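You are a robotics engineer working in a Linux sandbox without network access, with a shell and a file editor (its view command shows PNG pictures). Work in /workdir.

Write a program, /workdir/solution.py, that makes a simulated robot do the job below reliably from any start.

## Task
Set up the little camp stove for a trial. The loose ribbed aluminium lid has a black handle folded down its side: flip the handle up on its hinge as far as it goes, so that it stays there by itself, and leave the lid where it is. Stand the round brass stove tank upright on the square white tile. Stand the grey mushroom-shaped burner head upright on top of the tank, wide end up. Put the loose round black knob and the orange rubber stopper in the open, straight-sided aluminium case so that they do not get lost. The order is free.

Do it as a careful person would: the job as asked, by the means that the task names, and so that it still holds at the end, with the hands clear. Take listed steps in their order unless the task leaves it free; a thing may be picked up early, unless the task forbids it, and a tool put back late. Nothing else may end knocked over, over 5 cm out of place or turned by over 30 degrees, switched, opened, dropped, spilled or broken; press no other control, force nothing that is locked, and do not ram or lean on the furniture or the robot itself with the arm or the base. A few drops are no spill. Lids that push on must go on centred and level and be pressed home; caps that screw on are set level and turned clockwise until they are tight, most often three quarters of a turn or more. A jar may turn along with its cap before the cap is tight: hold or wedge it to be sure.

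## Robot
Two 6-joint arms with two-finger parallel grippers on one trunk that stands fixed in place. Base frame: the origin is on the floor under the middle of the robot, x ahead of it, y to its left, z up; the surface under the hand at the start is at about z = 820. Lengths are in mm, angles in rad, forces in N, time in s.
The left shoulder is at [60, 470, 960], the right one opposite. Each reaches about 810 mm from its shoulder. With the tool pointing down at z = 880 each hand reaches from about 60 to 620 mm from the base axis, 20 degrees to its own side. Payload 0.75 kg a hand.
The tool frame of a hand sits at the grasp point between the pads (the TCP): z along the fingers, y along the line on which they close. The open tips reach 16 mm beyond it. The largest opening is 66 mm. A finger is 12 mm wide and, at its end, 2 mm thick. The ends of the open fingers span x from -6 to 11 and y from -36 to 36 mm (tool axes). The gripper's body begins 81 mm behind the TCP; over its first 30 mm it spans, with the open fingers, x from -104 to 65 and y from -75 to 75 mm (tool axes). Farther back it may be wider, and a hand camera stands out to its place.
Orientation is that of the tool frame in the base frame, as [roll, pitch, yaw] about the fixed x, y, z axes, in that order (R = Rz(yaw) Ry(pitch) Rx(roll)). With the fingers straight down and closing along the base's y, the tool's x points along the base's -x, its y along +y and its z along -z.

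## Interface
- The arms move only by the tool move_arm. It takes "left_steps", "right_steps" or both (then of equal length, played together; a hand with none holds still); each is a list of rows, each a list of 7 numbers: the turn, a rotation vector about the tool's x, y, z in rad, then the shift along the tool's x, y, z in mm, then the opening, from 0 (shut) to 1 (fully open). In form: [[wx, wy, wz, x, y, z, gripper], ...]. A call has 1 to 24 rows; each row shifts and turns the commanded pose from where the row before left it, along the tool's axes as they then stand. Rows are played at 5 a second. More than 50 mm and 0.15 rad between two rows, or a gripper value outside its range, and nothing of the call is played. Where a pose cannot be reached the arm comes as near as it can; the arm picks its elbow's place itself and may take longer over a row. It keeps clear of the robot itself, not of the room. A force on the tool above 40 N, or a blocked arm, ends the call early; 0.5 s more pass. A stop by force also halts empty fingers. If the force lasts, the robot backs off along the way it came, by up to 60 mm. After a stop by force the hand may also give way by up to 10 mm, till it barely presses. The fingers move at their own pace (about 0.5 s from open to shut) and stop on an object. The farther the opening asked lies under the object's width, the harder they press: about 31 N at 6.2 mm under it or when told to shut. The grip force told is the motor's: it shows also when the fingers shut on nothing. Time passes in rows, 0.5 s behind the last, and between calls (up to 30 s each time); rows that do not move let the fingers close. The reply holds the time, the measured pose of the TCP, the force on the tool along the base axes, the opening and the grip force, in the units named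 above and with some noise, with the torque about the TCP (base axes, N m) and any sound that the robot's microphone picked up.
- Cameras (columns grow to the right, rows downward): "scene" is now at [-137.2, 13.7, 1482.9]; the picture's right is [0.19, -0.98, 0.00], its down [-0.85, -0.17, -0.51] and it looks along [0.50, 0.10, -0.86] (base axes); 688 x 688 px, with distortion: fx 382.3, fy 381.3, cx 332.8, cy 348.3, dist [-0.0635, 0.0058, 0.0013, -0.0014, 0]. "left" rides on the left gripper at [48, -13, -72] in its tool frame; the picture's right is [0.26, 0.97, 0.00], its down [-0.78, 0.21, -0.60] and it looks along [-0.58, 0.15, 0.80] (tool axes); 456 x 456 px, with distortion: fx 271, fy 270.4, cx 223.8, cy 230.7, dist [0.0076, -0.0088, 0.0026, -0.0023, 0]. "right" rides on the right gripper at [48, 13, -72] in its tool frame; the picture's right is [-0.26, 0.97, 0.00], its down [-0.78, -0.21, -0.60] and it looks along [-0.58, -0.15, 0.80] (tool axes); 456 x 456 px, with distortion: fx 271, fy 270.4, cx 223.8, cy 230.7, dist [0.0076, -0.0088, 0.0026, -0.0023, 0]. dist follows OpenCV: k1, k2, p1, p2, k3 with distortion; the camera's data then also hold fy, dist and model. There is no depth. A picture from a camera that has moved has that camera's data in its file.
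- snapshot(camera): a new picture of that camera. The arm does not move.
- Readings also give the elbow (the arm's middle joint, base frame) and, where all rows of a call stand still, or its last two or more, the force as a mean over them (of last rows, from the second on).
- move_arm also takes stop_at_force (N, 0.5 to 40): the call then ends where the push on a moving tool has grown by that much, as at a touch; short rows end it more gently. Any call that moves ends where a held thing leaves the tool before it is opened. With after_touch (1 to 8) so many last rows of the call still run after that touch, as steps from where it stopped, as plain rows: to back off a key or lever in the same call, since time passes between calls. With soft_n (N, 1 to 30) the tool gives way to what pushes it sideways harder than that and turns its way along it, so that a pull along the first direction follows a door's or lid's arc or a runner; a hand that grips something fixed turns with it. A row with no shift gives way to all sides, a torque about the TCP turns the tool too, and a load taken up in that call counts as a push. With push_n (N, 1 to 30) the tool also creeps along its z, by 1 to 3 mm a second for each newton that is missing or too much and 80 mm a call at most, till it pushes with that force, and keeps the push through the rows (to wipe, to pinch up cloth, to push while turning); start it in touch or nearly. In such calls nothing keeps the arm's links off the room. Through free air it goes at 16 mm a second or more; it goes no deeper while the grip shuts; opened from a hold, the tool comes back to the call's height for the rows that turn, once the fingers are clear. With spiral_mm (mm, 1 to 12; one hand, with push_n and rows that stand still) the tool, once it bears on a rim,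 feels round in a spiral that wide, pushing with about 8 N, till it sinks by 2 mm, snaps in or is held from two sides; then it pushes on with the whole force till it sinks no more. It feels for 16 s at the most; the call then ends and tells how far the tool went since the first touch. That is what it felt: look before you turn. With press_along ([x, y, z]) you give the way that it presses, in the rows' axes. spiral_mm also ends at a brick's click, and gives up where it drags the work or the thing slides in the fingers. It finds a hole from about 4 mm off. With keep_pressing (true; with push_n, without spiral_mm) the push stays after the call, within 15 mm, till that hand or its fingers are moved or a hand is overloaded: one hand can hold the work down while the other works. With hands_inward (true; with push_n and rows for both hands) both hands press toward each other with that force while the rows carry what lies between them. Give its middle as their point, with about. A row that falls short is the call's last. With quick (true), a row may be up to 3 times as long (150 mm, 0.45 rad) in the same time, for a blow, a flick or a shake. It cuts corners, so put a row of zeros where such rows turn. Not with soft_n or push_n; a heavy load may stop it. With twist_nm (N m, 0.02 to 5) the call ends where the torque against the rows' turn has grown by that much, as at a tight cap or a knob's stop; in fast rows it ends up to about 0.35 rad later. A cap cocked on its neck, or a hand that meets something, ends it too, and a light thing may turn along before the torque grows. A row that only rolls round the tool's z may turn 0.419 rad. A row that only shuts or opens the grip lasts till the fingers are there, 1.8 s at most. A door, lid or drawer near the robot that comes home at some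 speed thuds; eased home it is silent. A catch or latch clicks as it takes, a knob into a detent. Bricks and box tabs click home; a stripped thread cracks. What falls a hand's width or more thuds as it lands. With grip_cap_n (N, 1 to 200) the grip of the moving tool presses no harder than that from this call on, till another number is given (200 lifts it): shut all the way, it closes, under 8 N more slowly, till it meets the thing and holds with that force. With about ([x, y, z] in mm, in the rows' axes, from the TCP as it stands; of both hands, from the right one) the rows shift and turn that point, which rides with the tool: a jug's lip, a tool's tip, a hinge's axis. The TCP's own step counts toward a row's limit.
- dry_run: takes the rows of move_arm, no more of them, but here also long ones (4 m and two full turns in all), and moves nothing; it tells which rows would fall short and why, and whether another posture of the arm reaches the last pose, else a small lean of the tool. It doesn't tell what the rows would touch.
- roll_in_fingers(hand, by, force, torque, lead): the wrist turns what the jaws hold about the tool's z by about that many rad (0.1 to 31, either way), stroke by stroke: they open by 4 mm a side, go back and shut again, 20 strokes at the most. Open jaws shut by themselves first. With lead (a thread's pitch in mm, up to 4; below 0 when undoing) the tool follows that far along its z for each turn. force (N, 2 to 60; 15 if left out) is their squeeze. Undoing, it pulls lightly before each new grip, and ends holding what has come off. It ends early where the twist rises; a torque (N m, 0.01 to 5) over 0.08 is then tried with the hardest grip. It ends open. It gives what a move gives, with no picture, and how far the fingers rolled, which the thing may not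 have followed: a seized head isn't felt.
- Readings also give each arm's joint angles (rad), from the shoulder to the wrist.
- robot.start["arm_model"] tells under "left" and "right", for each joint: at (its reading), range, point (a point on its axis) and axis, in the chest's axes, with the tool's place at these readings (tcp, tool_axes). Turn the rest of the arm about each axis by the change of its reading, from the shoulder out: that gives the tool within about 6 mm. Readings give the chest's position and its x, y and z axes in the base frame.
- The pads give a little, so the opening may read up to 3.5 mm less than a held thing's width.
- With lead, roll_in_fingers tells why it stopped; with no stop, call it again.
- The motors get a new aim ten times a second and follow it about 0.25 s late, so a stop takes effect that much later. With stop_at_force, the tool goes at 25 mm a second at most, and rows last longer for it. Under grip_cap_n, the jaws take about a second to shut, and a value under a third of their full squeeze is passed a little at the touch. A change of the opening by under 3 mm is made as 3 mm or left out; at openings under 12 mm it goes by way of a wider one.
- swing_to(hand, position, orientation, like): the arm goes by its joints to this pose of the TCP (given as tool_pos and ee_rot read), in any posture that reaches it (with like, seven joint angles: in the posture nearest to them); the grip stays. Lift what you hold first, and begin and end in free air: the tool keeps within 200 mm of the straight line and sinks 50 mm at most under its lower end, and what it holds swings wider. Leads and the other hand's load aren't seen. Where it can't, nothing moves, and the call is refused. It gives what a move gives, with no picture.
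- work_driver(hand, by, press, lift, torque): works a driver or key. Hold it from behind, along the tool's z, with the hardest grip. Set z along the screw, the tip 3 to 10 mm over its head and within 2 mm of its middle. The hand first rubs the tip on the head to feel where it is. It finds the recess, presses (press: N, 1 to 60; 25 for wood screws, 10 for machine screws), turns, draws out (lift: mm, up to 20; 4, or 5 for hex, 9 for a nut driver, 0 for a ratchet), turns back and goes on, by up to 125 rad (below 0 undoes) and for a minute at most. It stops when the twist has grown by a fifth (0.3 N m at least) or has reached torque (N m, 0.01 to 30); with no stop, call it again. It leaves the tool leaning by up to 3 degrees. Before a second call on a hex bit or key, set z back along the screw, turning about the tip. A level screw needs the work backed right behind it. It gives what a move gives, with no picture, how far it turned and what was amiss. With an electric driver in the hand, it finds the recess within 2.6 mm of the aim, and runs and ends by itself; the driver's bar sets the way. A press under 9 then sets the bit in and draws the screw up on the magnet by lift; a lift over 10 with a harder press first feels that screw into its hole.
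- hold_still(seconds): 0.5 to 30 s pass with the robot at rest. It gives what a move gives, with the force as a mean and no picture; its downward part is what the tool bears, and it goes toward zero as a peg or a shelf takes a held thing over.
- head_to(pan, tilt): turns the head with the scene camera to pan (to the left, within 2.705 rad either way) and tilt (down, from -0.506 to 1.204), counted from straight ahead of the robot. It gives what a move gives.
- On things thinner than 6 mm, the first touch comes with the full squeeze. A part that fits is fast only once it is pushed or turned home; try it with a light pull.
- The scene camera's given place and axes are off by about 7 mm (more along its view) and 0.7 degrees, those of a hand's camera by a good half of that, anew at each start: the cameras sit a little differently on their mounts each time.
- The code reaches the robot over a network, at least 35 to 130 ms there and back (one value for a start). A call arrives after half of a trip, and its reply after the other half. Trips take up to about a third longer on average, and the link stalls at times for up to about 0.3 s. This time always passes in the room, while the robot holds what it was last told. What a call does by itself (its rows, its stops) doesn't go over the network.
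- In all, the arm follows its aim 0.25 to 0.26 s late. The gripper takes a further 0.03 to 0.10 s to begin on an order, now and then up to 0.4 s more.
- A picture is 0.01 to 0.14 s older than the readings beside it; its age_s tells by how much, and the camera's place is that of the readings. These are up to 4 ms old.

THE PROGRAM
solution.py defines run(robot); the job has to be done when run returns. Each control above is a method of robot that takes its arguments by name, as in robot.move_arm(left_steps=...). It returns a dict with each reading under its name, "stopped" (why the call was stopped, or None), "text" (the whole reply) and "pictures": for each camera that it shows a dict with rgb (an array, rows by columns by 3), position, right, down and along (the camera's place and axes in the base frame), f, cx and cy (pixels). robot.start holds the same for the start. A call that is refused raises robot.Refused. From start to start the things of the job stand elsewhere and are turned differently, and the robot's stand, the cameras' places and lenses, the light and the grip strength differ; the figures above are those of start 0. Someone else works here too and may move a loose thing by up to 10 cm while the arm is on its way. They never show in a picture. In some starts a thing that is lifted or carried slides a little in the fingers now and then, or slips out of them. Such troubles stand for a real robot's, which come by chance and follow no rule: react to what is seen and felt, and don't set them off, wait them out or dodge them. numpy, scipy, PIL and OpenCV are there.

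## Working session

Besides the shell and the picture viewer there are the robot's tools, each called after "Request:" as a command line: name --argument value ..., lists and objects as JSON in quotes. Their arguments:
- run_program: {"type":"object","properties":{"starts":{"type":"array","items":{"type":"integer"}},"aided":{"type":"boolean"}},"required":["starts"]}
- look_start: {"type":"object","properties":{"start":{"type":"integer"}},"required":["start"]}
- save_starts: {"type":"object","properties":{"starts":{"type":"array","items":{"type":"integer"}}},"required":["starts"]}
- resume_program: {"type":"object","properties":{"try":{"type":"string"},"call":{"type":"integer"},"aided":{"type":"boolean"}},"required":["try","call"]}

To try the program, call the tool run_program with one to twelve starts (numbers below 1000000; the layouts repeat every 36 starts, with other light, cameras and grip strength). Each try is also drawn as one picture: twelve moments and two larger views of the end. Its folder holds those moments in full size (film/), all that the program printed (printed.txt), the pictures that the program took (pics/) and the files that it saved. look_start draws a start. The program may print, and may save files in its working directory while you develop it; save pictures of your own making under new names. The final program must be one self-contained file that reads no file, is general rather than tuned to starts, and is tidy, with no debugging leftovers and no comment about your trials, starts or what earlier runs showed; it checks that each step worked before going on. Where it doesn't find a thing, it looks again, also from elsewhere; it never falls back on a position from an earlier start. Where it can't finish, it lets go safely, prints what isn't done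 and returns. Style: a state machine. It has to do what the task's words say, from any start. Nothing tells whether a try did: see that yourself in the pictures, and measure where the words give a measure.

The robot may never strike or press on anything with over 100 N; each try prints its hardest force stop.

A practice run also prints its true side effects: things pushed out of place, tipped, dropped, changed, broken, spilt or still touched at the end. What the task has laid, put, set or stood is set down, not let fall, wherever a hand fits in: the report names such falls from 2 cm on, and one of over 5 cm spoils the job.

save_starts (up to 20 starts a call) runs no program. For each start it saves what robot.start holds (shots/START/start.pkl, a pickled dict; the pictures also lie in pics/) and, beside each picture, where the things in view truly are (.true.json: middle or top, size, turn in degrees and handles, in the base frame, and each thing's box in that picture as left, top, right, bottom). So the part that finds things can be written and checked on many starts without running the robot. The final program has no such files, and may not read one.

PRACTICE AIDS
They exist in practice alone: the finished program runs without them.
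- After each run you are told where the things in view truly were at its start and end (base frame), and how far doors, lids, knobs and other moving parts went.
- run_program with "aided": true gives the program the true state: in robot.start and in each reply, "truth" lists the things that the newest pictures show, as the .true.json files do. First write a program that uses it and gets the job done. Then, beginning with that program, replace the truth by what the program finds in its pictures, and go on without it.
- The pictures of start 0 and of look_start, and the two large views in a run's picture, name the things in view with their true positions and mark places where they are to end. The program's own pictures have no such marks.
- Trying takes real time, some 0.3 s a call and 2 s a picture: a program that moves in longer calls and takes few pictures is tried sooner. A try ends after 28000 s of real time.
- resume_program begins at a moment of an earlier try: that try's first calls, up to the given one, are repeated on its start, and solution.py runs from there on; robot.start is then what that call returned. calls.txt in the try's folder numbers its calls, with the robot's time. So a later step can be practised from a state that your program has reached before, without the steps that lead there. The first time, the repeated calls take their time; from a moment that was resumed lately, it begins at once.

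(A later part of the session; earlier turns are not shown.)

```bash
cd /workdir && cat src/a_shapes.py
```

```text
"""Set up the camp stove: tank on the tile, burner head on the tank, knob and stopper in the
case, and the lid's handle flipped over to its stop.

Things are found by fitting their outlines to the pictures. One Kalman filter holds their places
together with the errors of the arms' joints and of the scene camera, so every look tells both
where the things are and where the fingers truly are. A state machine (Job) does the work.
Lengths are in mm, angles in rad.
"""
from collections import Counter, namedtuple
from functools import cached_property

import cv2
import numpy as np
from scipy.spatial.transform import Rotation

TABLE = 820.0
UP = np.array([0.0, 0.0, 1.0])
DOWN = np.diag([-1.0, 1.0, -1.0])


# ---------------------------------------------------------------- geometry

def turn(vector):
    return Rotation.from_rotvec(vector).as_matrix()


def turn_of(matrix):
    return Rotation.from_matrix(matrix).as_rotvec()


def squared_up(matrix):
    u, _, vt = np.linalg.svd(matrix)
    return u @ vt


def norm(v):
    return np.linalg.norm(v, axis=-1)


def unit(v):
    return v / (norm(v)[..., None] + 1e-9)


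def wrapped(angle):
    return (angle + np.pi) % (2 * np.pi) - np.pi


def bearing(v):
    return np.arctan2(v[..., 1], v[..., 0])


def grid(*axes):
    return np.stack(np.meshgrid(*axes, indexing="ij"), -1).reshape(-1, len(axes))


class Pose:
    """A place p with axes R (as columns)."""

    def __init__(self, p, R=np.eye(3)):
        self.p, self.R = np.array(p, float), R

    def __matmul__(self, other):
        return Pose(self.out(other.p), self.R @ other.R)

    def out(self, points):
        return points @ self.R.T + self.p

    def into(self, points):
        return (points - self.p) @ self.R

    def inverse(self):
        return Pose(-self.p @ self.R, self.R.T)

    def shifted(self, by):
        return Pose(self.p + by, self.R)

    def nudged(self, six):
        """Shifted by six[:3] and turned about its own place by six[3:]."""
        return Pose(self.p + six[:3], turn(six[3:]) @ self.R)


def nudge_rows(points, gains, pivot):
    """How measures with these gains at these points change as a pose at the pivot is nudged."""
    return np.c_[gains, np.cross(points - pivot, gains)]


def hand_axes(yaw, lean=0.0, side=0.0):
    """Fingers down, leaning along the yaw's direction and to its side; takes arrays as well."""
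    yaw, lean, side = np.broadcast_arrays(yaw, lean, side)
    return turn(yaw[..., None] * UP) @ turn(np.stack([side, -lean, 0 * yaw], -1)) @ DOWN


def hand_yaw(axes):
    m = axes @ DOWN
    return np.arctan2(m[..., 1, 0] - m[..., 0, 1], m[..., 0, 0] + m[..., 1, 1])


def hand_angles(axes):
    """The inverse of hand_axes."""
    yaw = hand_yaw(axes)
    side, back, _ = turn_of(turn(-yaw * UP) @ axes @ DOWN)
    return np.array([yaw, -back, side])


def carried(points, places, axes):
    """The points of a body at each of many poses."""
    return points @ axes.swapaxes(-1, -2) + places[..., None, :]


def over(value, limit):
    return np.maximum(value - limit, 0)


def minimise(cost, low, high, count=300, rounds=10):
    """An evolutionary search in a box; cost takes many samples at once. Returns (cost, sample)."""
    random = np.random.default_rng(0)
    low, high = np.array(low, float), np.array(high, float)
    samples = random.uniform(low, high, (4 * count, len(low)))
    costs = np.concatenate([cost(part) for part in np.split(samples, 4)])
    for jitter in 0.05 * 0.7 ** np.arange(rounds):
        best = np.argsort(costs)[:count // 10]
        a, b, c = samples[random.choice(best, (3, count))]
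        fresh = a + random.uniform(0, 0.8, (count, 1)) * (b - c)
        fresh = np.clip(fresh + jitter * (high - low) * random.normal(size=a.shape), low, high)
        samples, costs = np.r_[samples[best], fresh], np.r_[costs[best], cost(fresh)]
    return costs.min(), samples[costs.argmin()]


# ---------------------------------------------------------------- shapes

class Turned:
    """A round body, given by its profile of (radius, height) points and by how far the real one
    strays from that. The origin is its middle."""

    def __init__(self, profile, rough=0.2):
        profile, self.rough = np.array(profile, float), rough
        self.radius, self.height = profile.max(0)
        self.profile = profile - [0, self.height / 2]
        self.steps = np.diff(self.profile, axis=0)
        slopes = np.unwrap(np.arctan2(-self.steps[:, 0], self.steps[:, 1]))
        bends = np.append(np.diff(slopes), 0.0)
        samples, self.creases = [], []
        for start, step, slope, bend in zip(self.profile, self.steps, slopes, bends):
            for t in np.linspace(0, 1, 2 + int(norm(step) / 1.5)):
                samples.append([*(start + t * step), slope, t < 1 or bend > -0.3])
            if abs(bend) > 0.6:
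                self.creases.append((*(start + step), slope, slope + bend))
        self.samples = np.array(samples)
        self.normals = np.c_[np.cos(slopes), np.sin(slopes)]
        self.around = np.linspace(0, 2 * np.pi, int(np.clip(3 * self.radius, 48, 120)) + 1)
        sides = self.samples[abs(np.cos(self.samples[:, 2])) > 0.2][:, :2]
        picks = sides[np.linspace(0, len(sides) - 1, 40).astype(int)] * [0.7, 0.9]
        spiral = 2.4 * np.arange(len(picks))
        self.core = np.c_[picks[:, 0] * np.cos(spiral), picks[:, 0] * np.sin(spiral), picks[:, 1]]

    def contour(self, eye):
        """Points of the silhouette and the creases as seen from the eye, with their normals."""
        angle = self.around
        towards = eye[0] * np.cos(angle) + eye[1] * np.sin(angle)
        r, z, slope, convex = self.samples.T
        facing = (np.cos(slope)[:, None] * (towards - r[:, None])
                  + (np.sin(slope) * (eye[2] - z))[:, None])
        i, j = np.nonzero((facing[:-1] * facing[1:] < 0) & (convex[:-1, None] > 0))
        t = facing[i, j] / (facing[i, j] - facing[i + 1, j])
        between = self.samples[i, :3] + t[:, None] * (self.samples[i + 1, :3] - self.samples[i, :3])
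        rings = [np.c_[between, angle[j], towards[j]]]
        for ring_r, ring_z, before, after in self.creases:
            seen = np.ones(len(angle), bool)
            for side in (before, after):
                seen &= np.cos(side) * (towards - ring_r) + np.sin(side) * (eye[2] - ring_z) > 0
            ring = np.tile([ring_r, ring_z, (before + after) / 2], (seen.sum(), 1))
            rings.append(np.c_[ring, angle[seen], towards[seen]])
        rings = np.concatenate(rings)
        grazing = np.arctan2(rings[:, 0] - rings[:, 4], eye[2] - rings[:, 1])
        rings[:, 2] = grazing + np.pi * (np.cos(grazing - rings[:, 2]) < 0)
        i, j = np.nonzero(facing[:, :-1] * facing[:, 1:] < 0)
        t = facing[i, j] / (facing[i, j] - facing[i, j + 1])
        flanks = np.c_[self.samples[i, :3], angle[j] + t * angle[1]]
        r, z, slope, angle = np.concatenate([rings[:, :4], flanks]).T
        radial = np.c_[np.cos(angle), np.sin(angle)]
        return np.c_[radial * r[:, None], z], np.c_[radial * np.cos(slope)[:, None], np.sin(slope)]

    def off_profile(self, r, z):
        """Distances to each piece of the profile; r and z end in an axis for the pieces."""
        dr, dz = r - self.profile[:-1, 0], z - self.profile[:-1, 1]
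        sr, sz = self.steps.T
        t = np.clip((dr * sr + dz * sz) / (sr * sr + sz * sz), 0, 1)
        return np.hypot(dr - t * sr, dz - t * sz)

    def hides(self, points, eye):
        """Whether the body lies between each point and the eye."""
        p, ray = points[:, None], unit(eye - points)[:, None]
        a, b = self.normals.T
        level = (self.normals * self.profile[:-1]).sum(1) - b * p[..., 2]
        rise = b * ray[..., 2]
        qa = a * a * (ray[..., :2] ** 2).sum(-1) - rise ** 2
        qb = a * a * (ray[..., :2] * p[..., :2]).sum(-1) + level * rise
        qc = a * a * (p[..., :2] ** 2).sum(-1) - level ** 2
        root = np.sqrt(np.maximum(qb * qb - qa * qc, 0))
        hidden = np.zeros(len(points), bool)
        for sign in (-1, 1):
            t = (sign * root - qb) / np.where(abs(qa) < 1e-9, 1e-9, qa)
            hit = p + t[..., None] * ray
            on = self.off_profile(norm(hit[..., :2]), hit[..., 2]) < 0.01
            hidden |= (on & (t > 1.5) & (t < norm(eye - points)[:, None])).any(1)
        return hidden

    def middle_height(self, tilt):
        """How high the middle is when the body rests with its axis tilted so far."""
        return (self.profile @ [abs(np.sin(tilt)), -np.cos(tilt)]).max(0)

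    @cached_property
    def skin(self):
        """Points round the wide parts of the body."""
        r, z = self.profile[self.profile[:, 0] > 0.6 * self.radius].T
        angle = np.arange(16)[:, None] * np.pi / 8
        return np.stack([r * np.cos(angle), r * np.sin(angle), z + 0 * angle], -1).reshape(-1, 3)


class Lid(Turned):
    """The lid with its strap handle, which is hinged at the rim on the +x side and whose hooked
    end lies over the top while it is folded."""
    HINGE = np.array([57.4, 0.0, 4.0])
    HOOK = np.array([-16.4, 0.0, 54.5])  # the middle of the hooked end, from the hinge
    HALF_WIDTH, HALF_THICKNESS = 6.0, 1.1
    STOP = np.pi / 2

    def __init__(self, profile):
        super().__init__(profile)
        self.opened = 0.0
        bend = np.linspace(0, np.pi / 2, 7)
        x = np.r_[np.full(14, 58.3), 47.3 + 11 * np.cos(bend), np.linspace(44.5, 34.5, 5)]
        z = np.r_[np.linspace(7, 45, 14), 48.3 + 11 * np.sin(bend), np.full(5, 59.3)]
        spine = np.c_[x, 0 * x, z] - self.HINGE
        along, across = unit(np.gradient(spine, axis=0)), np.array([0.0, 1.0, 0.0])
        tip = spine[-1] + np.linspace(-4, 4, 8)[:, None] * across
        self.strap = np.r_[spine + self.HALF_WIDTH * across, spine - self.HALF_WIDTH * across, tip]
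        self.outwards = np.repeat([across, -across, along[-1]], [len(spine), len(spine), len(tip)], 0)
        self.tangents = np.r_[along, along, np.tile(across, (len(tip), 1))]

    def hinge(self, opened):
        """The strap's frame in the lid's."""
        return Pose(self.HINGE - UP * self.height / 2, turn([0, opened, 0]))


class Tile:
    """A square slab. The origin is its middle."""
    rough = 0.2

    def __init__(self, side, height):
        self.half, self.height, self.radius = side / 2, height, side / np.sqrt(2)
        spread = np.linspace(-0.8, 0.8, 6) * self.half
        self.core = grid(spread, spread, [height / 2])

    def contour(self, eye):
        edge = grid([self.half], np.linspace(-0.94, 0.94, 24) * self.half, [self.height / 2])
        sides = turn(np.outer(np.arange(4) * np.pi / 2, UP))
        points = np.concatenate([edge @ side.T for side in sides])
        return points, unit(np.cross(np.repeat(sides[:, :, 1], len(edge), 0), eye - points))

    def hides(self, points, eye):
        return np.zeros(len(points), bool)

    def middle_height(self, tilt):
        return self.height / 2


Hold = namedtuple("Hold", "height depth width")
Seat = namedtuple("Seat", "radius height")


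class Thing:
    """A thing of the job. It rests at a pose, or is held at a pose (grip) in a hand's frame.
    colour: ranges of brightness, redness and yellowness, as log ratios to the bench.
    hold:   at which height of it the pads bear, how far behind their tips, and its width there.
    seat:   where other things can rest on it or in it.
    yaws, toppled: the turns that look different, and the tilts at which it may lie."""

    def __init__(self, name, shape, colour, hold=None, seat=None, yaws=(0.0,), toppled=()):
        self.name, self.shape, self.colour = name, shape, np.array(colour)
        self.hold, self.seat, self.yaws, self.toppled = hold, seat, yaws, toppled
        self.pose = self.holder = self.grip = None
        self.missing, self.dropped = True, False

    @property
    def tilt(self):
        return np.arccos(np.clip(self.pose.R[2, 2], -1, 1))

    @property
    def upright(self):
        return self.tilt < 0.3

    @property
    def fallen(self):
        """Whether it has to be stood up again; in the case a thing may lie as it likes."""
        return not self.upright and GOALS.get(self.name) != "case"

    @property
    def lying(self):
        return abs(self.pose.R[2, 2]) < 0.7

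    @property
    def base(self):
        return self.pose.p[2] - self.shape.middle_height(self.tilt)

    @property
    def top(self):
        return self.pose.p[2] + self.shape.middle_height(np.pi - self.tilt)

    @property
    def floor(self):
        return self.base + self.seat.height

    def resting(self, xy, floor, yaw=0.0, tilt=0.0):
        place = [xy[0], xy[1], floor + self.shape.middle_height(tilt)]
        return Pose(place, turn(UP * yaw) @ turn([0, tilt, 0]))

    def settled(self, floor):
        """How it comes to rest on a floor when it is let go as it is now."""
        tilt = min((0.0, *self.toppled), key=lambda tilt: abs(tilt - self.tilt))
        return self.resting(self.pose.p, floor, bearing(self.pose.R[:, 2]), tilt)

    def apart(self, other):
        return norm(self.pose.p[:2] - other.pose.p[:2])

    def distance(self, points):
        """Signed distance of each point from the cylinder round the thing."""
        local = self.pose.into(points)
        out = np.hypot(local[..., 0], local[..., 1]) - self.shape.radius
        up = abs(local[..., 2]) - self.shape.height / 2
        return np.where((out > 0) & (up > 0), np.hypot(out, up), np.maximum(out, up))

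    def rests_on(self, other):
        return bool(other is not self and other.seat and self.apart(other) < other.seat.radius
                    and abs(self.base - other.floor) < 2)

    def inside(self, other):
        return self.apart(other) < other.seat.radius and self.top < other.top


BORE = 47.5  # the radius within which the fingers move freely in the case
GOALS = {"tank": "tile", "knob": "case", "stopper": "case", "head": "tank"}


def make_things():
    """The things of the job by name, those that are easiest to tell first."""
    tank = Turned([(0, 0), (29.2, 0), (30.9, 1.5), (30.9, 39), (30.1, 42), (28.6, 44.6),
                   (26.1, 46.9), (18, 51.5), (7, 55.8), (7, 66), (0, 66)])
    head = Turned([(0, 0), (19.8, 0), (19.8, 4), (7.1, 7.2), (7.1, 36), (23.8, 36), (23.9, 46),
                   (16, 48.3), (8, 49.6), (0, 50)])
    knob = Turned([(0, 0), (18.3, 0), (18.4, 8), (17.7, 12), (17.4, 15), (4.5, 18), (0, 18)], 0.7)
    stopper = Turned([(0, 0), (13.4, 0), (11, 25.7), (0, 25.7)])
    case = Turned([(0, 0), (52.2, 0), (52.4, 75), (51.2, 75), (51.2, 1.5), (0, 1.5)])
    lid = Lid([(0, 0), (55.6, 0), (55.6, 3), (54.3, 4), (54.1, 44), (53.9, 48.6), (51.8, 52.8),
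               (47.8, 55.3), (43, 56), (0, 56.6)])
    things = [
        Thing("tile", Tile(90, 6), [(0.7, 2), (-0.2, 0.08), (-0.2, 0.08)],
              seat=Seat(45, 6), yaws=np.arange(18) * np.pi / 36),
        Thing("tank", tank, [(-2, 2), (0.08, 0.32), (0.35, 1.2)],
              hold=Hold(27, 6, 61.8), seat=Seat(7, 66), toppled=(1.571,)),
        Thing("lid", lid, [(-0.3, 1.1), (-0.12, -0.03), (-0.1, -0.01)], seat=Seat(45, 56.3)),
        Thing("case", case, [(-0.5, 0.9), (-0.12, -0.03), (-0.1, -0.01)], seat=Seat(40, 4)),
        Thing("stopper", stopper, [(-2, 2), (0.38, 0.9), (0.15, 0.6)],
              hold=Hold(15, 4, 24.6), toppled=(1.664, np.pi)),
        Thing("knob", knob, [(-1.6, -0.35), (-0.09, 0.0), (-0.22, -0.07)],
              hold=Hold(12.5, 3, 36.4), seat=Seat(10, 18), toppled=(1.571, np.pi)),
        Thing("head", head, [(-0.9, 0.9), (-0.03, 0.04), (0.045, 0.16)],
              hold=Hold(38, 12, 47.7), toppled=(1.46, np.pi)),
    ]
    return {thing.name: thing for thing in things}
```

```bash
cd /workdir && cat src/b_picture.py; cat build.py; cat dev/x5.py; ls dev runs | head -150
```

```text
# ---------------------------------------------------------------- pictures

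Edges = namedtuple("Edges", "points gains offsets weights matched")


class Picture:
    """An undistorted picture with its camera's pose; masked pixels show the robot itself."""

    def __init__(self, data):
        self.focal = np.array([data["f"], data.get("fy", data["f"])], float)
        self.centre = np.array([data["cx"], data["cy"]], float)
        lens = np.r_[np.c_[np.diag(self.focal), self.centre], [UP]]
        self.rgb = cv2.undistort(data["rgb"], lens, np.array(data.get("dist", [0.0] * 5), float))
        axes = np.stack([data["right"], data["down"], data["along"]], 1)
        self.told = self.pose = Pose(data["position"], squared_up(axes))
        self.tones = cv2.GaussianBlur(16 * np.sqrt(self.rgb.astype(np.float32) + 4), (0, 0), 0.7)
        self.size = np.array(self.rgb.shape[1::-1])
        self.mask = np.ones(self.rgb.shape[:2], np.uint8)
        self.mask[5:-5, 5:-5] = 0

    def pixels(self, local):
        """Pixels of points in the camera's frame; those behind it land outside the picture."""
        depth = local[..., 2:]
        return np.where(depth > 5, local[..., :2] / np.maximum(depth, 5) * self.focal + self.centre, -9)

    def project(self, points):
        return self.pixels(self.pose.into(points))

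    def index(self, pixels):
        cell = np.clip(pixels + 0.5, 0, self.size - 1).astype(int)
        return cell[..., 1], cell[..., 0]

    def shows(self, points):
        return self.mask[self.index(self.project(points))] == 0

    def mask_hull(self, local):
        corners = np.round(self.pixels(local[local[:, 2] > 5])).astype(np.int32)
        hull = cv2.convexHull(corners)
        cv2.fillConvexPoly(self.mask, hull, 1)
        cv2.polylines(self.mask, [hull], True, 1, 7)

    def mask_balls(self, points, radii):
        local = self.pose.into(points)
        for pixel, depth, radius in zip(self.pixels(local), local[:, 2], radii):
            if depth > 2 * radius:
                centre = tuple(int(v) for v in pixel)
                cv2.circle(self.mask, centre, int(radius * self.focal[0] / depth) + 2, 1, -1)

    def directions(self, normals):
        return unit((normals @ self.pose.R)[..., :2])

    def edges(self, points, normals, spread, rough=0.0):
        """Finds the picture's edge nearest to each contour point, along its normal. The gains
        tell how many pixels the point moves along that normal for a shift in space."""
        local, across = self.pose.into(points), self.directions(normals)
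        pixels, along = self.pixels(local), across[:, ::-1] * [-1, 1]
        slack = rough * self.focal[0] / max(np.median(local[:, 2]), 40)
        spread = np.hypot(spread, slack)
        reach = max(3.0, 2.5 * spread) + 0.5
        steps = np.arange(-reach, reach + 0.01, 0.5)
        profile = 0
        for side in (-1.5, 0, 1.5):
            at = (pixels + side * along)[:, None] + steps[:, None] * across[:, None]
            profile = profile + cv2.remap(self.tones, at.astype(np.float32), None, cv2.INTER_LINEAR,
                                          borderMode=cv2.BORDER_REPLICATE) / 3
        slope = norm(profile[:, 2:] - profile[:, :-2])
        before, here, after = slope[:, :-2], slope[:, 1:-1], slope[:, 2:]
        peak = (here >= before) & (here > after)
        offset = steps[2:-2] + peak * 0.25 * (before - after) / np.minimum(before - 2 * here + after, -1e-6)
        strength = peak * here ** 2 / (here ** 2 + 36)
        likely = strength ** 1.5 * np.exp(-0.5 * (offset / spread) ** 2)
        best = np.arange(len(points)), likely.argmax(1)
        weights = likely[best] ** 2 / (likely.sum(1) + 0.05) / (likely[best] + 0.1)
        gains = np.c_[across, -(across * local[:, :2]).sum(1) / local[:, 2]] * self.focal[0] / local[:, 2:]
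        matched = (abs(offset[best]) < np.hypot(1.3, 1.3 * slack)) & (strength[best] > 0.3)
        return Edges(points, gains @ self.pose.R.T, offset[best], 0.3 * weights / spread ** 2, matched)

    def darker_inside(self, points, normals, apart):
        """From -1 to 1, how clearly the picture is darker inside a contour than outside it."""
        pixels, across = self.project(points), apart * self.directions(normals)
        outside, inside = (cv2.remap(self.tones, (pixels + side).astype(np.float32), None, cv2.INTER_LINEAR,
                                     borderMode=cv2.BORDER_REPLICATE).mean(-1) for side in (across, -across))
        return (outside - inside) / (abs(outside - inside) + 12)

    @cached_property
    def edge_maps(self):
        """For eight directions, how clearly an edge runs across that direction at each pixel."""
        gx, gy = (cv2.Sobel(self.tones, cv2.CV_32F, *order) / 8 for order in ((1, 0), (0, 1)))
        xx, yy, xy = (gx * gx).sum(2), (gy * gy).sum(2), (gx * gy).sum(2)
        maps = [((xx - yy) * np.cos(twice) + 2 * xy * np.sin(twice)) / (xx + yy + 25)
                for twice in np.arange(8) * np.pi / 4]
        return np.array([cv2.GaussianBlur(m, (0, 0), 1.3) * (self.mask == 0) for m in maps])

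    def edge_score(self, pixels, normals):
        across = self.directions(normals)
        bins = np.round(np.arctan2(across[:, 1], across[:, 0]) * 8 / np.pi).astype(int) % 8
        return self.edge_maps[(bins, *self.index(pixels))].mean(-1)

    @cached_property
    def colours(self):
        """Brightness, redness and yellowness of each pixel, relative to the bench."""
        logs = np.log(cv2.GaussianBlur(self.rgb.astype(np.float32), (0, 0), 1.0) + 6)
        red, green, blue = np.moveaxis(logs, 2, 0)
        colours = np.dstack([green, red - green, green - blue])
        bench = grid(np.arange(240, 560, 5), np.arange(-400, 450, 5), [TABLE])
        seen = colours[self.index(self.project(bench[self.shows(bench)]))]
        return colours - np.median(seen if len(seen) > 50 else colours[self.mask == 0], 0)

    def likeness(self, thing):
        """How well each pixel has the thing's colour, from 0 to 1."""
        low, high = thing.colour.T.astype(np.float32)
        outside = np.maximum(np.maximum(low - self.colours, self.colours - high), 0)
        return np.exp(-((outside / np.float32([0.15, 0.025, 0.025])) ** 2).sum(2)) * (self.mask == 0)

    def outline(self, thing, pose, others=(), spacing=2.5):
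        """The visible contour of a thing at a pose: points, normals, and the share that shows."""
        eye = pose.into(self.pose.p)
        local, normals = thing.shape.contour(eye)
        keep = ~thing.shape.hides(local + 0.2 * normals, eye)
        points, normals = pose.out(local[keep]), normals[keep] @ pose.R.T
        shown = self.shows(points)
        for other in others:
            if other is not thing and shown.any():
                seen_from = other.pose.into(self.pose.p)
                shown[shown] = ~other.shape.hides(other.pose.into(points[shown]), seen_from)
        points, normals = points[shown], normals[shown]
        _, first = np.unique(np.floor(self.project(points) / spacing) @ [1, 4096], return_index=True)
        return points[first], normals[first], shown.mean() if len(shown) else 0.0

    def fit(self, thing, pose, spread):
        """Fits one thing's pose by its outline. Returns it, and the share that lies on edges."""
        support = [0.0]

        def measure(change, reach):
            points, normals, _ = self.outline(thing, pose.nudged(change))
            if len(points) > 8:
                edges = self.edges(points, normals, reach, thing.shape.rough)
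                support.append(edges.matched.mean())
                yield nudge_rows(points, edges.gains, pose.p), edges

        change, _ = refine(np.diag(spread) ** 2, measure, (5, 3, 2, 1.3, 1, 1))
        return pose.nudged(change), support[-1]

    def search(self, thing, places, floor, stances):
        """Good matches of a thing among places (x, y) and stances (yaw, tilt): (score, pose) each."""
        middles = np.c_[places, np.full(len(places), floor + thing.shape.height / 2)]
        shown = self.shows(middles)
        if not shown.any():
            return
        likeness, distance = self.likeness(thing), np.median(norm(middles[shown] - self.pose.p))
        nearby = cv2.blur(likeness, (max(3, int(thing.shape.radius * self.focal[0] / distance)),) * 2)
        places = places[shown & (nearby[self.index(self.project(middles))] > 0.2)]
        cells = np.floor(places / (0.2 * distance)) @ [1, 4096]
        for cell in np.unique(cells):
            group = places[cells == cell]
            shifts = np.c_[group - group.mean(0), np.zeros(len(group))][:, None]
            for yaw, tilt in stances:
                pose = thing.resting(group.mean(0), floor, yaw, tilt)
                eye = pose.into(self.pose.p)
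                points, normals = thing.shape.contour(eye)
                keep = np.flatnonzero(~thing.shape.hides(points + 0.2 * normals, eye))
                keep = keep[np.linspace(0, len(keep) - 1, 70).astype(int)]
                pixels = self.project(pose.out(points[keep]) + shifts)
                colour = likeness[self.index(self.project(pose.out(thing.shape.core) + shifts))].mean(1)
                scores = self.edge_score(pixels, normals[keep] @ pose.R.T) * (0.3 + 0.7 * colour)
                yield scores.max(), pose.shifted(shifts[scores.argmax(), 0])


def refine(cov, measure, spreads, start=None):
    """An iterated Kalman update from edges that are sought ever nearer to the outline.
    measure(change, spread) gives pairs of Jacobian rows and Edges. Returns change and cov."""
    prior = np.linalg.inv(cov)
    change = np.zeros(len(cov)) if start is None else start
    for spread in spreads:
        information, pull = prior.copy(), -prior @ change
        for rows, edges in measure(change, spread):
            information += rows.T @ (rows * edges.weights[:, None])
            pull += rows.T @ (edges.weights * edges.offsets)
        change = change + np.linalg.solve(information, pull)
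    return change, np.linalg.inv(information)


import glob,sys,re
src=''.join(open(f).read() for f in sorted(glob.glob('/workdir/src/*.py')))
if 'final' not in sys.argv:
    states=re.findall(r'^    def (\w+)\(self\):',src[src.index('# ---- states'):],re.M)
    states=[x for x in states if not x.endswith('_pose') and not x.startswith('look')]
    src+=open('/workdir/dev/devtail.py').read().replace('STATES_',repr(states))
    for extra in sys.argv[1:]: src+=open(extra).read()
open('/workdir/solution.py','w').write(src); compile(src,'solution.py','exec'); print(src.count('\n'),'lines')

# staged drops, to practise the recovery
import os as _os
_play=Arm.play; _st={'done':False}
def _target(robot):
    return ('tank','head','knob','stopper','head','tank')[int(round(sum(robot.start['left_tool_pos'])*10))%6]
def _playx(self,steps,**o):
    if self.held and self.held.name==_target(self.robot) and not _st['done'] and len(steps)>6 and norm(sum(s.p for s in steps)[:2])>60:
        _st['done']=True; k=len(steps)//2; rows=[[float(v) for v in (*turn_of(s.R),*s.p,0 if i<k else min(1,(self.gap+6)/66))] for i,s in enumerate(steps[:24])]
        for r in rows[k+3:]: r[6]=0.0
        rep=self.robot.move_arm(**{f'{self.side}_steps':rows}); self.read(rep); print('STAGED DROP',self.held.name,rep['stopped'],self.gap)
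        if self.gap>1: self.play([Pose(np.zeros(3))]*3)
        if not self.grips(self.held): raise Trouble('staged slip')
        return
    return _play(self,steps,**o)
Arm.play=_playx
_ch=Job.choose
def _choose(self):
    if _st['done'] and self.placed(_target(self.robot)): print('placed; undone',self.undone()); return None
    return _ch(self)
_choose.__name__='choose'; Job.choose=_choose
Job.view_handle=lambda self:None
dev:
devtail.py
ds.py
ed.py
k0.py
lib.py
mounts.pkl
replay.py
replay2.py
s1.py
s2.py
s3.py
t1.py
t10.py
t11.py
t2.py
t3.py
t4.py
t5.py
t6.py
t7.py
t8.py
t9.py
u1.py
u2.py
u3.py
u4.py
u5.py
u6.py
u7.py
u8.py
u9.py
v0.py
w1.py
w2.py
x1.py
x2.py
x3.py
x4.py
x5.py

runs:
003_start0
004_start0
005_start0
006_start0
006_start1
006_start2
006_start4
006_start7
006_start9
007_start0
007_start1
008_start8
009_start10
009_start33
010_start10
010_start33
011_start0
011_start1
011_start12
011_start18
011_start6
011_start9
012_start10
012_start12
012_start15
012_start21
012_start22
012_start29
013_start11
013_start13
013_start17
013_start2
013_start25
013_start27
013_start28
013_start3
013_start32
013_start5
014_start1
014_start18
014_start19
014_start22
014_start34
014_start4
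014_start7
014_start9
015_start1009
015_start1012
015_start1018
015_start1020
015_start1022
015_start1041
015_start18
015_start34
015_start7
015_start9
016_start1012
016_start1015
016_start1016
016_start1022
016_start1024
016_start1027
016_start1028
016_start1031
016_start1032
016_start1034
016_start1038
016_start1039
017_start1044
017_start1047
017_start1050
017_start1053
017_start1056
017_start1059
017_start1062
017_start1065
017_start1068
017_start1071
```

```bash
cd /workdir && cat dev/devtail.py dev/ed.py dev/replay.py dev/replay2.py; ls runs/017_start1053 | head -30; grep -v "^ *look\|^ *go " runs/017_start1053/log.txt | cut -c1-220 | head -80
```

```text
# ================================================================ development only
import pickle as _pickle, time as _time, traceback as _tb
np.set_printoptions(linewidth=200, suppress=True, precision=1)
_NAMES={'small brass stove tank':'tank','stove burner head':'head','rubber stopper':'stopper','stove knob':'knob','ribbed stove case':'case','ribbed stove case cover':'lid','glue drip tile':'tile','stove case handle':'handle'}
_LOG=open('log.txt','w'); _TRUTH={}
def _p(*a): print(*a,file=_LOG,flush=True)
class _Proxy:
    def __init__(s,r): s._r=r; s.start=r.start; s.Refused=r.Refused; s.log=[]; s.t=0; s.n=0
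    def __getattr__(s,name):
        def call(**k):
            rep=getattr(s._r,name)(**k); s.log.append((name,k,rep)); s.t=rep.get('t',s.t); s.n+=1
            for t in rep.get('truth') or []:
                if t['name'] in _NAMES: _TRUTH[_NAMES[t['name']]]=t
            if 'ound' in rep.get('text','') and 'sound' in rep['text'].lower(): _p('   SOUND',[l for l in rep['text'].split('\n') if 'sound' in l.lower()])
            return rep
        return call
def _wrap(cls,name,after):
    f=getattr(cls,name)
    def g(self,*a,**k):
        r=f(self,*a,**k); after(self,r,*a,**k); return r
    g.__name__=name; setattr(cls,name,g)
def _fit(w,r,*a,**k): w._sup=getattr(w,'_sup',[])+[r.support]
_wrap(World,'fit',_fit)
def _looked(w,pic,camera,data=None):
    s=' ; '.join(' '.join(f'{t.name[:2]}{v*100:.0f}' for t,v in x.items()) for x in w._sup[:1]+w._sup[1:][-1:]); w._sup=[]
    a=w.arms.get(camera); x=''
    if a and a.held: x=f' grip {a.held.grip.p} tilt {np.degrees(a.held.tilt):.1f} sup {pic._gs:.2f}'
    _p(f'  #{w.robot.n} look {camera}: {s}{x}',*(['MISSING']+m if (m:=[n for n,t in w.things.items() if t.missing]) else []))
    im=(255*(pic.rgb/255.)**.7).astype(np.uint8); solids=[t for t in w.things.values() if t.pose]
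    for t in solids:
        for u,v in pic.project(pic.outline(t,t.pose,solids,4)[0]): cv2.circle(im,(int(u+.5),int(v+.5)),0,(255,0,0) if t.missing else (0,255,0),-1)
    cv2.imwrite(f'ov{w.robot.n:03d}_{camera}.jpg',im[...,::-1],[1,93])
_wrap(World,'look',_looked)
def _pf(pic,r,*a,**k): pic._gs=max(r[1],getattr(pic,'_gs',0))
_wrap(Picture,'fit',_pf)
def _went(a,r,*x,**k): _p(f'    #{a.robot.n} {a.side[0]} at {a.hand.p} miss {a.reachable(x[0][-1]).p-a.hand.p} ang {np.degrees(norm(turn_of(x[0][-1].R@a.hand.R.T))):.1f} gap {a.gap} F {a.robot.log[-1][2][a.side+"_wrist_force"]}')
_wrap(Arm,'follow',_went)
def _strap(w,r,*a,**k):
    l=w.things['lid']; h=_TRUTH.get('handle',{}); _p(f'    strap {r} open {np.degrees(l.shape.opened):.1f} yaw {np.degrees(bearing(l.pose.R[:,0])):.1f} true',h.get('now'),h.get('axis') and round(np.degrees(np.arctan2(-h['axis'][0],h['axis'][1]))%360-360,1),_TRUTH.get('lid',{}).get('centre'))
_min=minimise
def minimise(*a,**k):
    r=_min(*a,**k); World._least=r[0]; return r
_wrap(World,'find_strap',_strap)
def _opened(a,r,o): _p(f'    open {o:.1f} -> {a.gap}')
_wrap(Arm,'open_to',_opened)
def _state(name):
    f=getattr(Job,name)
    def g(self):
        _p(f'#{self.robot.n} t={self.robot.t} cpu={_time.process_time():.0f} {name.upper()}',self.thing.name if self.thing else '')
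        if name=='approach': _p('   plan',round(self.plan.cost,1),self.plan.arm.side,self.plan.goal and self.plan.goal.name,np.degrees(self.plan.angles))
        if name=='release': _p('   settings',self.settings[:3],np.degrees(self.settings[3:]),'thing',(self.arm.hand@self.thing.grip).p,'true',_TRUTH.get(self.thing.name,{}).get('centre'))
        if name=='pinch': _p('   plan',round(self.plan.cost,1),self.plan.arm.side,self.plan.angles,round(self.plan.swing,2))
        if name=='choose':
            _p('   est ',' '.join(f'{n[:2]}{t.pose.p}' for n,t in self.things.items() if t.pose))
            if _TRUTH: _p('   true',' '.join(f'{n[:2]}{np.array(_TRUTH[n]["centre"])}' for n in self.things if n in _TRUTH))
        try: return f(self)
        except Exception as e: _p('   TROUBLE',repr(e)); raise
    g.__name__=name; setattr(Job,name,g)
for _n in STATES_: _state(_n)
def run(robot):
    r=_Proxy(robot); t0=_time.time()
    try: Job(r).run()
    finally:
        _pickle.dump((r.start,r.log),open('log.pkl','wb')); print('calls',r.n,'t',r.t,'real %.0f cpu %.0f'%(_time.time()-t0,_time.process_time()))
def sub(f,a,b):
    s=open(f).read(); assert s.count(a)==1,(f,a,s.count(a)); open(f,'w').write(s.replace(a,b))
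A,B,C,D,E,F=[f'/workdir/src/{n}.py' for n in('a_shapes','b_picture','c_arm','d_world','e_plans','f_job')]
# replays logged runs with the current source; collects the strap pictures
from lib import *
import io,contextlib
class Done(BaseException): pass
class Replay:
    Refused=RuntimeError
    def __init__(s,st,log): s.start=st; s.log=log; s.n=0; s.truth={}
    def __getattr__(s,name):
        def call(**k):
            while s.n<len(s.log) and s.log[s.n][0]!=name and s.log[s.n][0]=='snapshot': s.n+=1
            if s.n>=len(s.log) or s.log[s.n][0]!=name: raise Done()
            rep=s.log[s.n][2]; s.n+=1
            for t in rep.get('truth') or []: s.truth[t['name']]=t
            return rep
        return call
if __name__=='__main__':
  for d in sys.argv[1:]:
    st,log=pickle.load(open(ROOT+f'runs/{d}/log.pkl','rb')); r=Replay(st,log); out=[]
    f0=World.find_strap
    def fs(w,pic,yr,*a):
        lid=w.things['lid']; rec=dict(run=d,n=r.n,rgb=pic.rgb,tones=pic.tones,mask=pic.mask,focal=pic.focal,centre=pic.centre,size=pic.size,pose=(pic.pose.p,pic.pose.R),lid=(lid.pose.p,lid.pose.R),opened=lid.shape.opened,yr=yr,orange=a,truth=r.truth.get('stove case handle'),lidtruth=r.truth.get('ribbed stove case cover'))
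        del rec['tones']; out.append(rec); return f0(w,pic,yr,*a)
    World.find_strap=fs
    j=Job(r)
    if d.startswith('012'):
        def ch(): j.thing=j.things['lid']; return j.view_handle
        j.choose=ch
    try: j.run()
    except Done: pass
    World.find_strap=f0
    pickle.dump(out,open(ROOT+f'tmp/strap_{d}.pkl','wb')); print(d,r.n,len(log),len(out),flush=True)
# replays runs with their own solution.py; collects the strap pictures
import sys,os,pickle,tempfile
os.environ['OMP_NUM_THREADS']='1'
ROOT='/workdir/'
class Done(BaseException): pass
class Replay:
    Refused=RuntimeError
    def __init__(s,st,log): s.start=st; s.log=log; s.n=0; s.truth={}
    def __getattr__(s,name):
        def call(**k):
            if s.n>=len(s.log) or s.log[s.n][0]!=name: raise Done()
            rep=s.log[s.n][2]; s.n+=1
            for t in rep.get('truth') or []: s.truth[t['name']]=t
            return rep
        return call
for d in sys.argv[1:]:
    os.chdir(tempfile.mkdtemp()); ns={}
    exec(open(ROOT+f'runs/{d}/solution.py').read(),ns)
    st,log=pickle.load(open(ROOT+f'runs/{d}/log.pkl','rb')); r=Replay(st,log); out=[]
    f0=ns['World'].find_strap
    def fs(w,pic,yr,*a):
        lid=w.things['lid']
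        if not out or out[-1]['n']!=r.n: out.append(dict(run=d,n=r.n,rgb=pic.rgb,mask=pic.mask,focal=pic.focal,centre=pic.centre,size=pic.size,pose=(pic.pose.p,pic.pose.R),lid=(lid.pose.p,lid.pose.R),opened=lid.shape.opened,yr=yr,orange=a,truth=r.truth.get('stove case handle'),lidtruth=r.truth.get('ribbed stove case cover')))
        return f0(w,pic,yr,*a)
    ns['World'].find_strap=fs; ns['print']=lambda *a,**k:None
    try: ns['run'](r)
    except Done: pass
    pickle.dump(out,open(ROOT+f'tmp/strap_{d}.pkl','wb')); print(d,r.n,len(log),len(out),flush=True)
calls.txt
film
film.png
log.pkl
log.txt
ov000_left.jpg
ov000_right.jpg
ov000_scene.jpg
ov004_scene.jpg
ov009_left.jpg
ov013_left.jpg
ov017_left.jpg
ov023_left.jpg
ov029_left.jpg
ov032_left.jpg
ov041_left.jpg
ov043_scene.jpg
ov046_right.jpg
ov049_right.jpg
ov052_right.jpg
ov055_right.jpg
ov059_right.jpg
ov063_right.jpg
ov068_right.jpg
ov071_right.jpg
ov075_right.jpg
ov077_right.jpg
ov082_right.jpg
ov086_right.jpg
ov090_right.jpg
#0 t=0 cpu=1 BEGIN 
  #0 look scene:  ; he91
  #0 look left: ti25 ta22 li18 ca25 st8 he37 ; ti100 ta100 li98 ca86 st94 he91
  #0 look right: li33 ; li75
#0 t=0 cpu=11 SURVEY 
    #2 l at [ 239.4  431.9 1059.4] miss [ 0.6 -1.9  0.6] ang 0.8 gap 66.0 F [10.5, -3.7, 6.2]
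    #3 r at [ 238.5 -430.  1060.5] miss [ 1.5  0.  -0.5] ang 0.3 gap 66.0 F [8.8, 3.7, 5.8]
  #4 look scene: ti100 ta93 li94 ca87 st100 kn100 he91
    strap True open 0.6 yaw -168.4 true -0.0 -167.3 [390.0, -200.0, 849.0]
#4 t=20.5 cpu=14 CHOOSE 
   est  ti[296.3 231.1 823. ] ta[251.5 -76.1 853. ] li[ 390.8 -197.1  848.3] ca[384.6  -9.4 857.5] st[272.5  -1.2 832.9] kn[ 255.9 -178.3  829. ] he[358.1 118.6 845. ]
   true ti[295. 230. 823.] ta[250. -78. 853.] li[ 390. -200.  849.] ca[384. -11. 857.] st[271.  -3. 833.] kn[ 254. -181.  829.] he[357. 118. 845.]
#4 t=20.5 cpu=14 APPROACH tank
   plan 1.3 left tile [-70.7   8.6]
    #6 l at [244.  -59.7 961.8] miss [ 2.  -0.7 15.1] ang 1.7 gap 66.0 F [-9.5, 25.3, -6.0]
    #7 l at [245.6 -60.7 966.8] miss [ 0.4  0.3 10. ] ang 1.2 gap 66.0 F [5.9, -19.2, 1.1]
    #8 l at [245.6 -60.4 973.1] miss [ 0.4 -0.   3.8] ang 0.6 gap 66.0 F [3.6, -9.5, -4.1]
  #9 look left: ta96 li92 ca78 st99 kn98
    #10 l at [249.5 -66.  936.2] miss [-1.2  1.  -3.9] ang 0.2 gap 66.0 F [1.1, -4.9, 7.2]
    #11 l at [248.8 -64.1 930. ] miss [-0.4 -1.   2.3] ang 0.4 gap 66.0 F [9.6, -23.1, 1.5]
    #12 l at [248.6 -64.1 930.4] miss [-0.2 -1.   1.9] ang 0.3 gap 66.0 F [-0.5, 1.9, -7.1]
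  #13 look left: ta94 li86 ca80 st100 kn100
    #14 l at [250.1 -73.7 889.5] miss [0.3 2.6 1.8] ang 0.3 gap 66.0 F [2.0, -5.5, 6.0]
    #15 l at [251.2 -71.  890.9] miss [-0.8 -0.1  0.4] ang 0.1 gap 66.0 F [9.1, -26.8, -0.2]
    #16 l at [251.3 -71.3 892.4] miss [-0.9  0.2 -1.1] ang 0.3 gap 66.0 F [9.1, -26.6, -0.8]
  #17 look left: ta94 li83 st100 kn99
#17 t=41.8 cpu=16 GRASP tank
    #18 l at [251.7 -75.5 855.5] miss [ 0.5 -0.6  2.2] ang 0.5 gap 66.0 F [-5.3, 15.5, 2.0]
    #19 l at [252.5 -76.5 856.5] miss [-0.3  0.4  1.2] ang 0.5 gap 66.0 F [8.0, -21.8, -3.3]
    open 0.0 -> 59.6
    #21 l at [251.6 -74.2 867.7] miss [ 1.2 -2.1  4.1] ang 0.4 gap 59.6 F [0.2, -0.5, -9.7]
    #22 l at [252.9 -76.5 873.6] miss [-0.2  0.1 -1.8] ang 0.2 gap 59.6 F [-7.3, 19.5, -4.2]
  #23 look left: li73 st100 kn92 grip [ 0.9 -0.1  3.4] tilt 0.3 sup 0.98
#23 t=49.4 cpu=16 CARRY tank
    #24 l at [252.1 -75.9 903.9] miss [-0.1  0.4  0.2] ang 0.3 gap 59.6 F [2.0, -2.3, -9.1]
    #26 l at [295.1 229.  909.3] miss [ 1.1  3.7 -5.2] ang 1.5 gap 59.6 F [10.0, -10.3, -2.5]
    #27 l at [296.9 232.4 897.6] miss [-0.7  0.2 -5.1] ang 1.1 gap 59.6 F [2.2, 0.0, 6.1]
    #28 l at [296.3 232.9 891.8] miss [-0.1 -0.2  0.7] ang 0.3 gap 59.6 F [-6.8, 9.6, -0.6]
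  #29 look left: ti100 ca85 he89 grip [1.  0.  3.4] tilt 0.1 sup 0.91
#29 t=60.2 cpu=17 SET_DOWN tank
    #30 l at [300.1 230.  873. ] miss [-2.2  2.5 -2.5] ang 0.4 gap 59.6 F [1.2, -1.2, 5.7]
    #31 l at [298.6 233.9 870.3] miss [-0.6 -1.5  0.3] ang 0.4 gap 59.6 F [4.4, -5.5, 1.6]
  #32 look left: ti100 ca71 he88 grip [ 1.  -0.   3.4] tilt 0.2 sup 0.95
    #33 l at [297.6 233.  863.5] miss [ 0.5 -0.5 -2. ] ang 0.2 gap 59.6 F [-5.2, 7.0, 12.2]
    #34 l at [298.6 231.9 863.1] miss [-0.4  0.6 -1.6] ang 0.3 gap 59.6 F [-5.8, 8.2, 17.3]
    #35 l at [299.8 230.6 863. ] miss [-1.6  1.9 -1.6] ang 0.8 gap 59.6 F [-5.2, 4.8, 20.9]
#35 t=66.9 cpu=17 RELEASE tank
   settings [0. 0. 0.] [0. 0. 0.] thing [299.4 230.9 859.6] true [296.0, 229.0, 859.0]
    open 74.3 -> 66.0
    #38 l at [297.6 234.4 892.1] miss [-0.4 -1.2  1.4] ang 0.1 gap 66.0 F [-0.2, -1.1, -9.7]
    #39 l at [290.1 241.2 947.1] miss [ 1.  -0.7 -0.8] ang 0.0 gap 66.0 F [-0.3, -1.0, -9.6]
    open 66.0 -> 66.0
  #41 look left: ti100 ta84 ca76 he93
#41 t=75.2 cpu=17 SURVEY tank
    #42 l at [ 240.6  428.5 1060.8] miss [-0.6  1.5 -0.8] ang 0.7 gap 66.0 F [1.8, -1.0, -8.7]
  #43 look scene: ti100 ta100 li96 ca88 st100 kn100 he90
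    strap True open 1.0 yaw -168.7 true -0.0 -167.3 [390.0, -200.0, 849.0]
#43 t=78.7 cpu=21 CHOOSE tank
   est  ti[298.1 232.2 823. ] ta[300.7 230.1 859. ] li[ 391.8 -196.9  848.3] ca[385.7  -8.5 857.5] st[273.7  -0.2 832.9] kn[ 255.8 -178.1  829. ] he[359.5 120.1 845. ]
   true ti[295. 230. 823.] ta[297. 228. 859.] li[ 390. -200.  849.] ca[384. -11. 857.] st[271.  -3. 833.] kn[ 254. -181.  829.] he[357. 118. 845.]
#43 t=78.7 cpu=23 APPROACH knob
   plan 17.8 right case [56.1  0. ]
    #44 r at [ 258.1 -179.9  925.1] miss [-0.6  4.3  4.3] ang 1.0 gap 56.0 F [-6.5, -10.5, -0.4]
    #45 r at [ 258.1 -174.7  930. ] miss [-0.6 -0.9 -0.6] ang 0.3 gap 56.0 F [2.5, 2.5, -5.5]
  #46 look right: li20 ca10 kn71 he25 ; li71 ca74 kn91 he90
    #47 r at [ 257.4 -172.8  885.3] miss [ 0.6 -3.6 -0.9] ang 0.1 gap 56.0 F [0.4, 2.1, 6.5]
    #48 r at [ 257.1 -178.2  883.6] miss [0.9 1.8 0.9] ang 0.3 gap 56.0 F [6.3, 11.6, -3.2]
  #49 look right: li74 ca73 kn91 he94
    #50 r at [ 257.6 -177.6  882.5] miss [2.5 1.9 1.9] ang 0.2 gap 56.0 F [-7.5, -9.5, -1.2]
    #51 r at [ 260.2 -175.7  883.7] miss [-0.1 -0.   0.7] ang 0.2 gap 56.0 F [-8.0, -10.1, -0.9]
  #52 look right: li66 ca76 kn94 he87
    #53 r at [ 262.3 -173.9  862.5] miss [-1.7 -1.7 -2. ] ang 0.2 gap 56.0 F [0.4, 2.9, 5.9]
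    #54 r at [ 261.  -176.2  860.3] miss [-0.5  0.5  0.2] ang 0.2 gap 56.0 F [9.3, 10.9, -2.4]
  #55 look right: li67 ca61 kn90 he93
#55 t=99.4 cpu=26 GRASP knob
    #56 r at [ 261.  -175.   846.9] miss [ 0.2 -0.3 -1. ] ang 0.2 gap 56.0 F [2.9, 2.7, 5.9]
    open 0.0 -> 35.0
    #58 r at [ 260.3 -175.7  860. ] miss [0.7 0.9 1.7] ang 0.2 gap 35.0 F [1.4, 1.6, -9.2]
  #59 look right: ca71 ; ca79 grip [ 4.4  0.1 16.1] tilt 5.8 sup 0.97
#59 t=104.2 cpu=27 CARRY knob
```

```bash
cd /workdir && awk '/STAGED|staged/{f=1} f' runs/017_start1053/log.txt | cut -c1-200 | grep -v "^    #" | head -60; echo ......; grep -n "APPROACH stopper" runs/017_start1053/log.txt
```

```text
   TROUBLE Trouble('staged slip')
#120 t=198.5 cpu=40 RECOVER stopper
#121 t=199.7 cpu=40 SURVEY stopper
  #124 look scene: ti100 ta100 li93 ca88 kn95 he94 ; st75
    strap True open 0.9 yaw -168.7 true -0.0 -167.3 [390.0, -200.0, 849.0]
#124 t=208.7 cpu=43 CHOOSE stopper
   est  ti[298.9 231.6 823. ] ta[302.  230.4 859. ] li[ 395.3 -197.5  848.3] ca[385.6  -9.1 857.4] st[265.3 140.2 832.8] kn[400.  -14.1 832.9] he[361.  120.2 845. ]
   true ti[295. 230. 823.] ta[297. 228. 859.] li[ 390. -200.  849.] ca[381. -11. 857.] st[266. 139. 832.] kn[395. -16. 833.] he[357. 118. 845.]
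#124 t=208.7 cpu=46 APPROACH stopper
   plan 19.6 left None [-58.1   0. ]
  #127 look left: ti100 ta92 li95 ca82 st43 he93 ; st44
  #130 look left: ti100 li99 ca86 st99 he98
  #134 look left: ti100 li100 ca71 st100 he94
#134 t=228.7 cpu=49 GRASP stopper
    open 0.0 -> 21.7
  #141 look left: ti100 li100 he90 grip [ 3.5  0.3 15.5] tilt 95.3 sup 0.65
#141 t=236.9 cpu=49 CARRY stopper
  #148 look left: ti100 ta94 ca96 he100 grip [ 6.1  0.6 16. ] tilt 178.9 sup 0.86
#148 t=249.0 cpu=50 SET_DOWN stopper
   TROUBLE Trouble('the hand is held up')
#151 t=252.7 cpu=50 RECOVER stopper
  #155 look left: ti100 ta91 ca98 grip [ 6.2  0.6 16. ] tilt 178.4 sup 0.85
  #156 look scene: ti96 ta98 li94 ca87 kn100 he91
#156 t=255.9 cpu=50 CARRY stopper
  #161 look left: ti100 ta94 ca91 he91 grip [ 6.3  0.6 15.7] tilt 179.8 sup 0.92
#161 t=260.6 cpu=51 SET_DOWN stopper
   TROUBLE Trouble('the hand is held up')
#164 t=264.4 cpu=51 RECOVER stopper
  #168 look left: ti100 ta95 ca94 he93 grip [ 6.5  0.6 15.3] tilt 179.4 sup 0.93
  #169 look scene: ti97 ta94 li96 ca85 kn96 he91
#169 t=267.8 cpu=52 CARRY stopper
  #174 look left: ti100 ta96 ca92 he95 grip [ 6.3  0.5 15.8] tilt 179.2 sup 0.86
#174 t=272.8 cpu=53 SET_DOWN stopper
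   TROUBLE Trouble('the hand is held up')
#177 t=276.5 cpu=53 RECOVER stopper
  #181 look left: ti100 ta93 ca96 he92 grip [ 6.2  0.5 15.9] tilt 179.7 sup 0.86
  #182 look scene: ti97 ta98 li96 ca84 kn96 he91
#182 t=279.8 cpu=54 CARRY stopper
  #187 look left: ti100 ta94 ca96 he91 grip [ 6.5  0.6 15.4] tilt 179.9 sup 0.93
#187 t=285.0 cpu=55 SET_DOWN stopper
   TROUBLE Trouble('the hand is held up')
#190 t=288.7 cpu=55 RECOVER stopper
  #194 look left: ti100 ta97 ca94 he98 grip [ 6.4  0.6 15.5] tilt 179.4 sup 0.89
  #195 look scene: ti97 ta95 li100 ca87 kn92 he89
#195 t=292.0 cpu=56 CARRY stopper
  #200 look left: ti100 ta94 ca92 he91 grip [ 6.7  0.7 14.9] tilt 179.9 sup 0.90
#200 t=297.3 cpu=57 SET_DOWN stopper
   TROUBLE Trouble('the hand is held up')
#203 t=301.0 cpu=57 RECOVER stopper
#204 t=302.1 cpu=57 LOWER stopper
#206 t=305.0 cpu=57 RELEASE stopper
   settings [277.2  34.7   0. ] [-83.7   0.    0. ] thing [276.   33.4 940.2] true [269.0, 32.0, 941.0]
   TROUBLE Refused('row 1 steps farther than a row can; nothing moved')
#206 t=305.0 cpu=57 RECOVER stopper
#207 t=306.2 cpu=57 LOWER stopper
#209 t=308.5 cpu=58 RELEASE stopper
   settings [277.2  34.7   0. ] [-83.7   0.    0. ] thing [276.1  33.2 940.1] true [269.0, 32.0, 941.0]
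   TROUBLE Refused('row 1 steps farther than a row can; nothing moved')
#209 t=308.5 cpu=58 RECOVER stopper
#210 t=309.7 cpu=58 LOWER stopper
......
131:#104 t=166.5 cpu=38 APPROACH stopper
159:#124 t=208.7 cpu=46 APPROACH stopper
```

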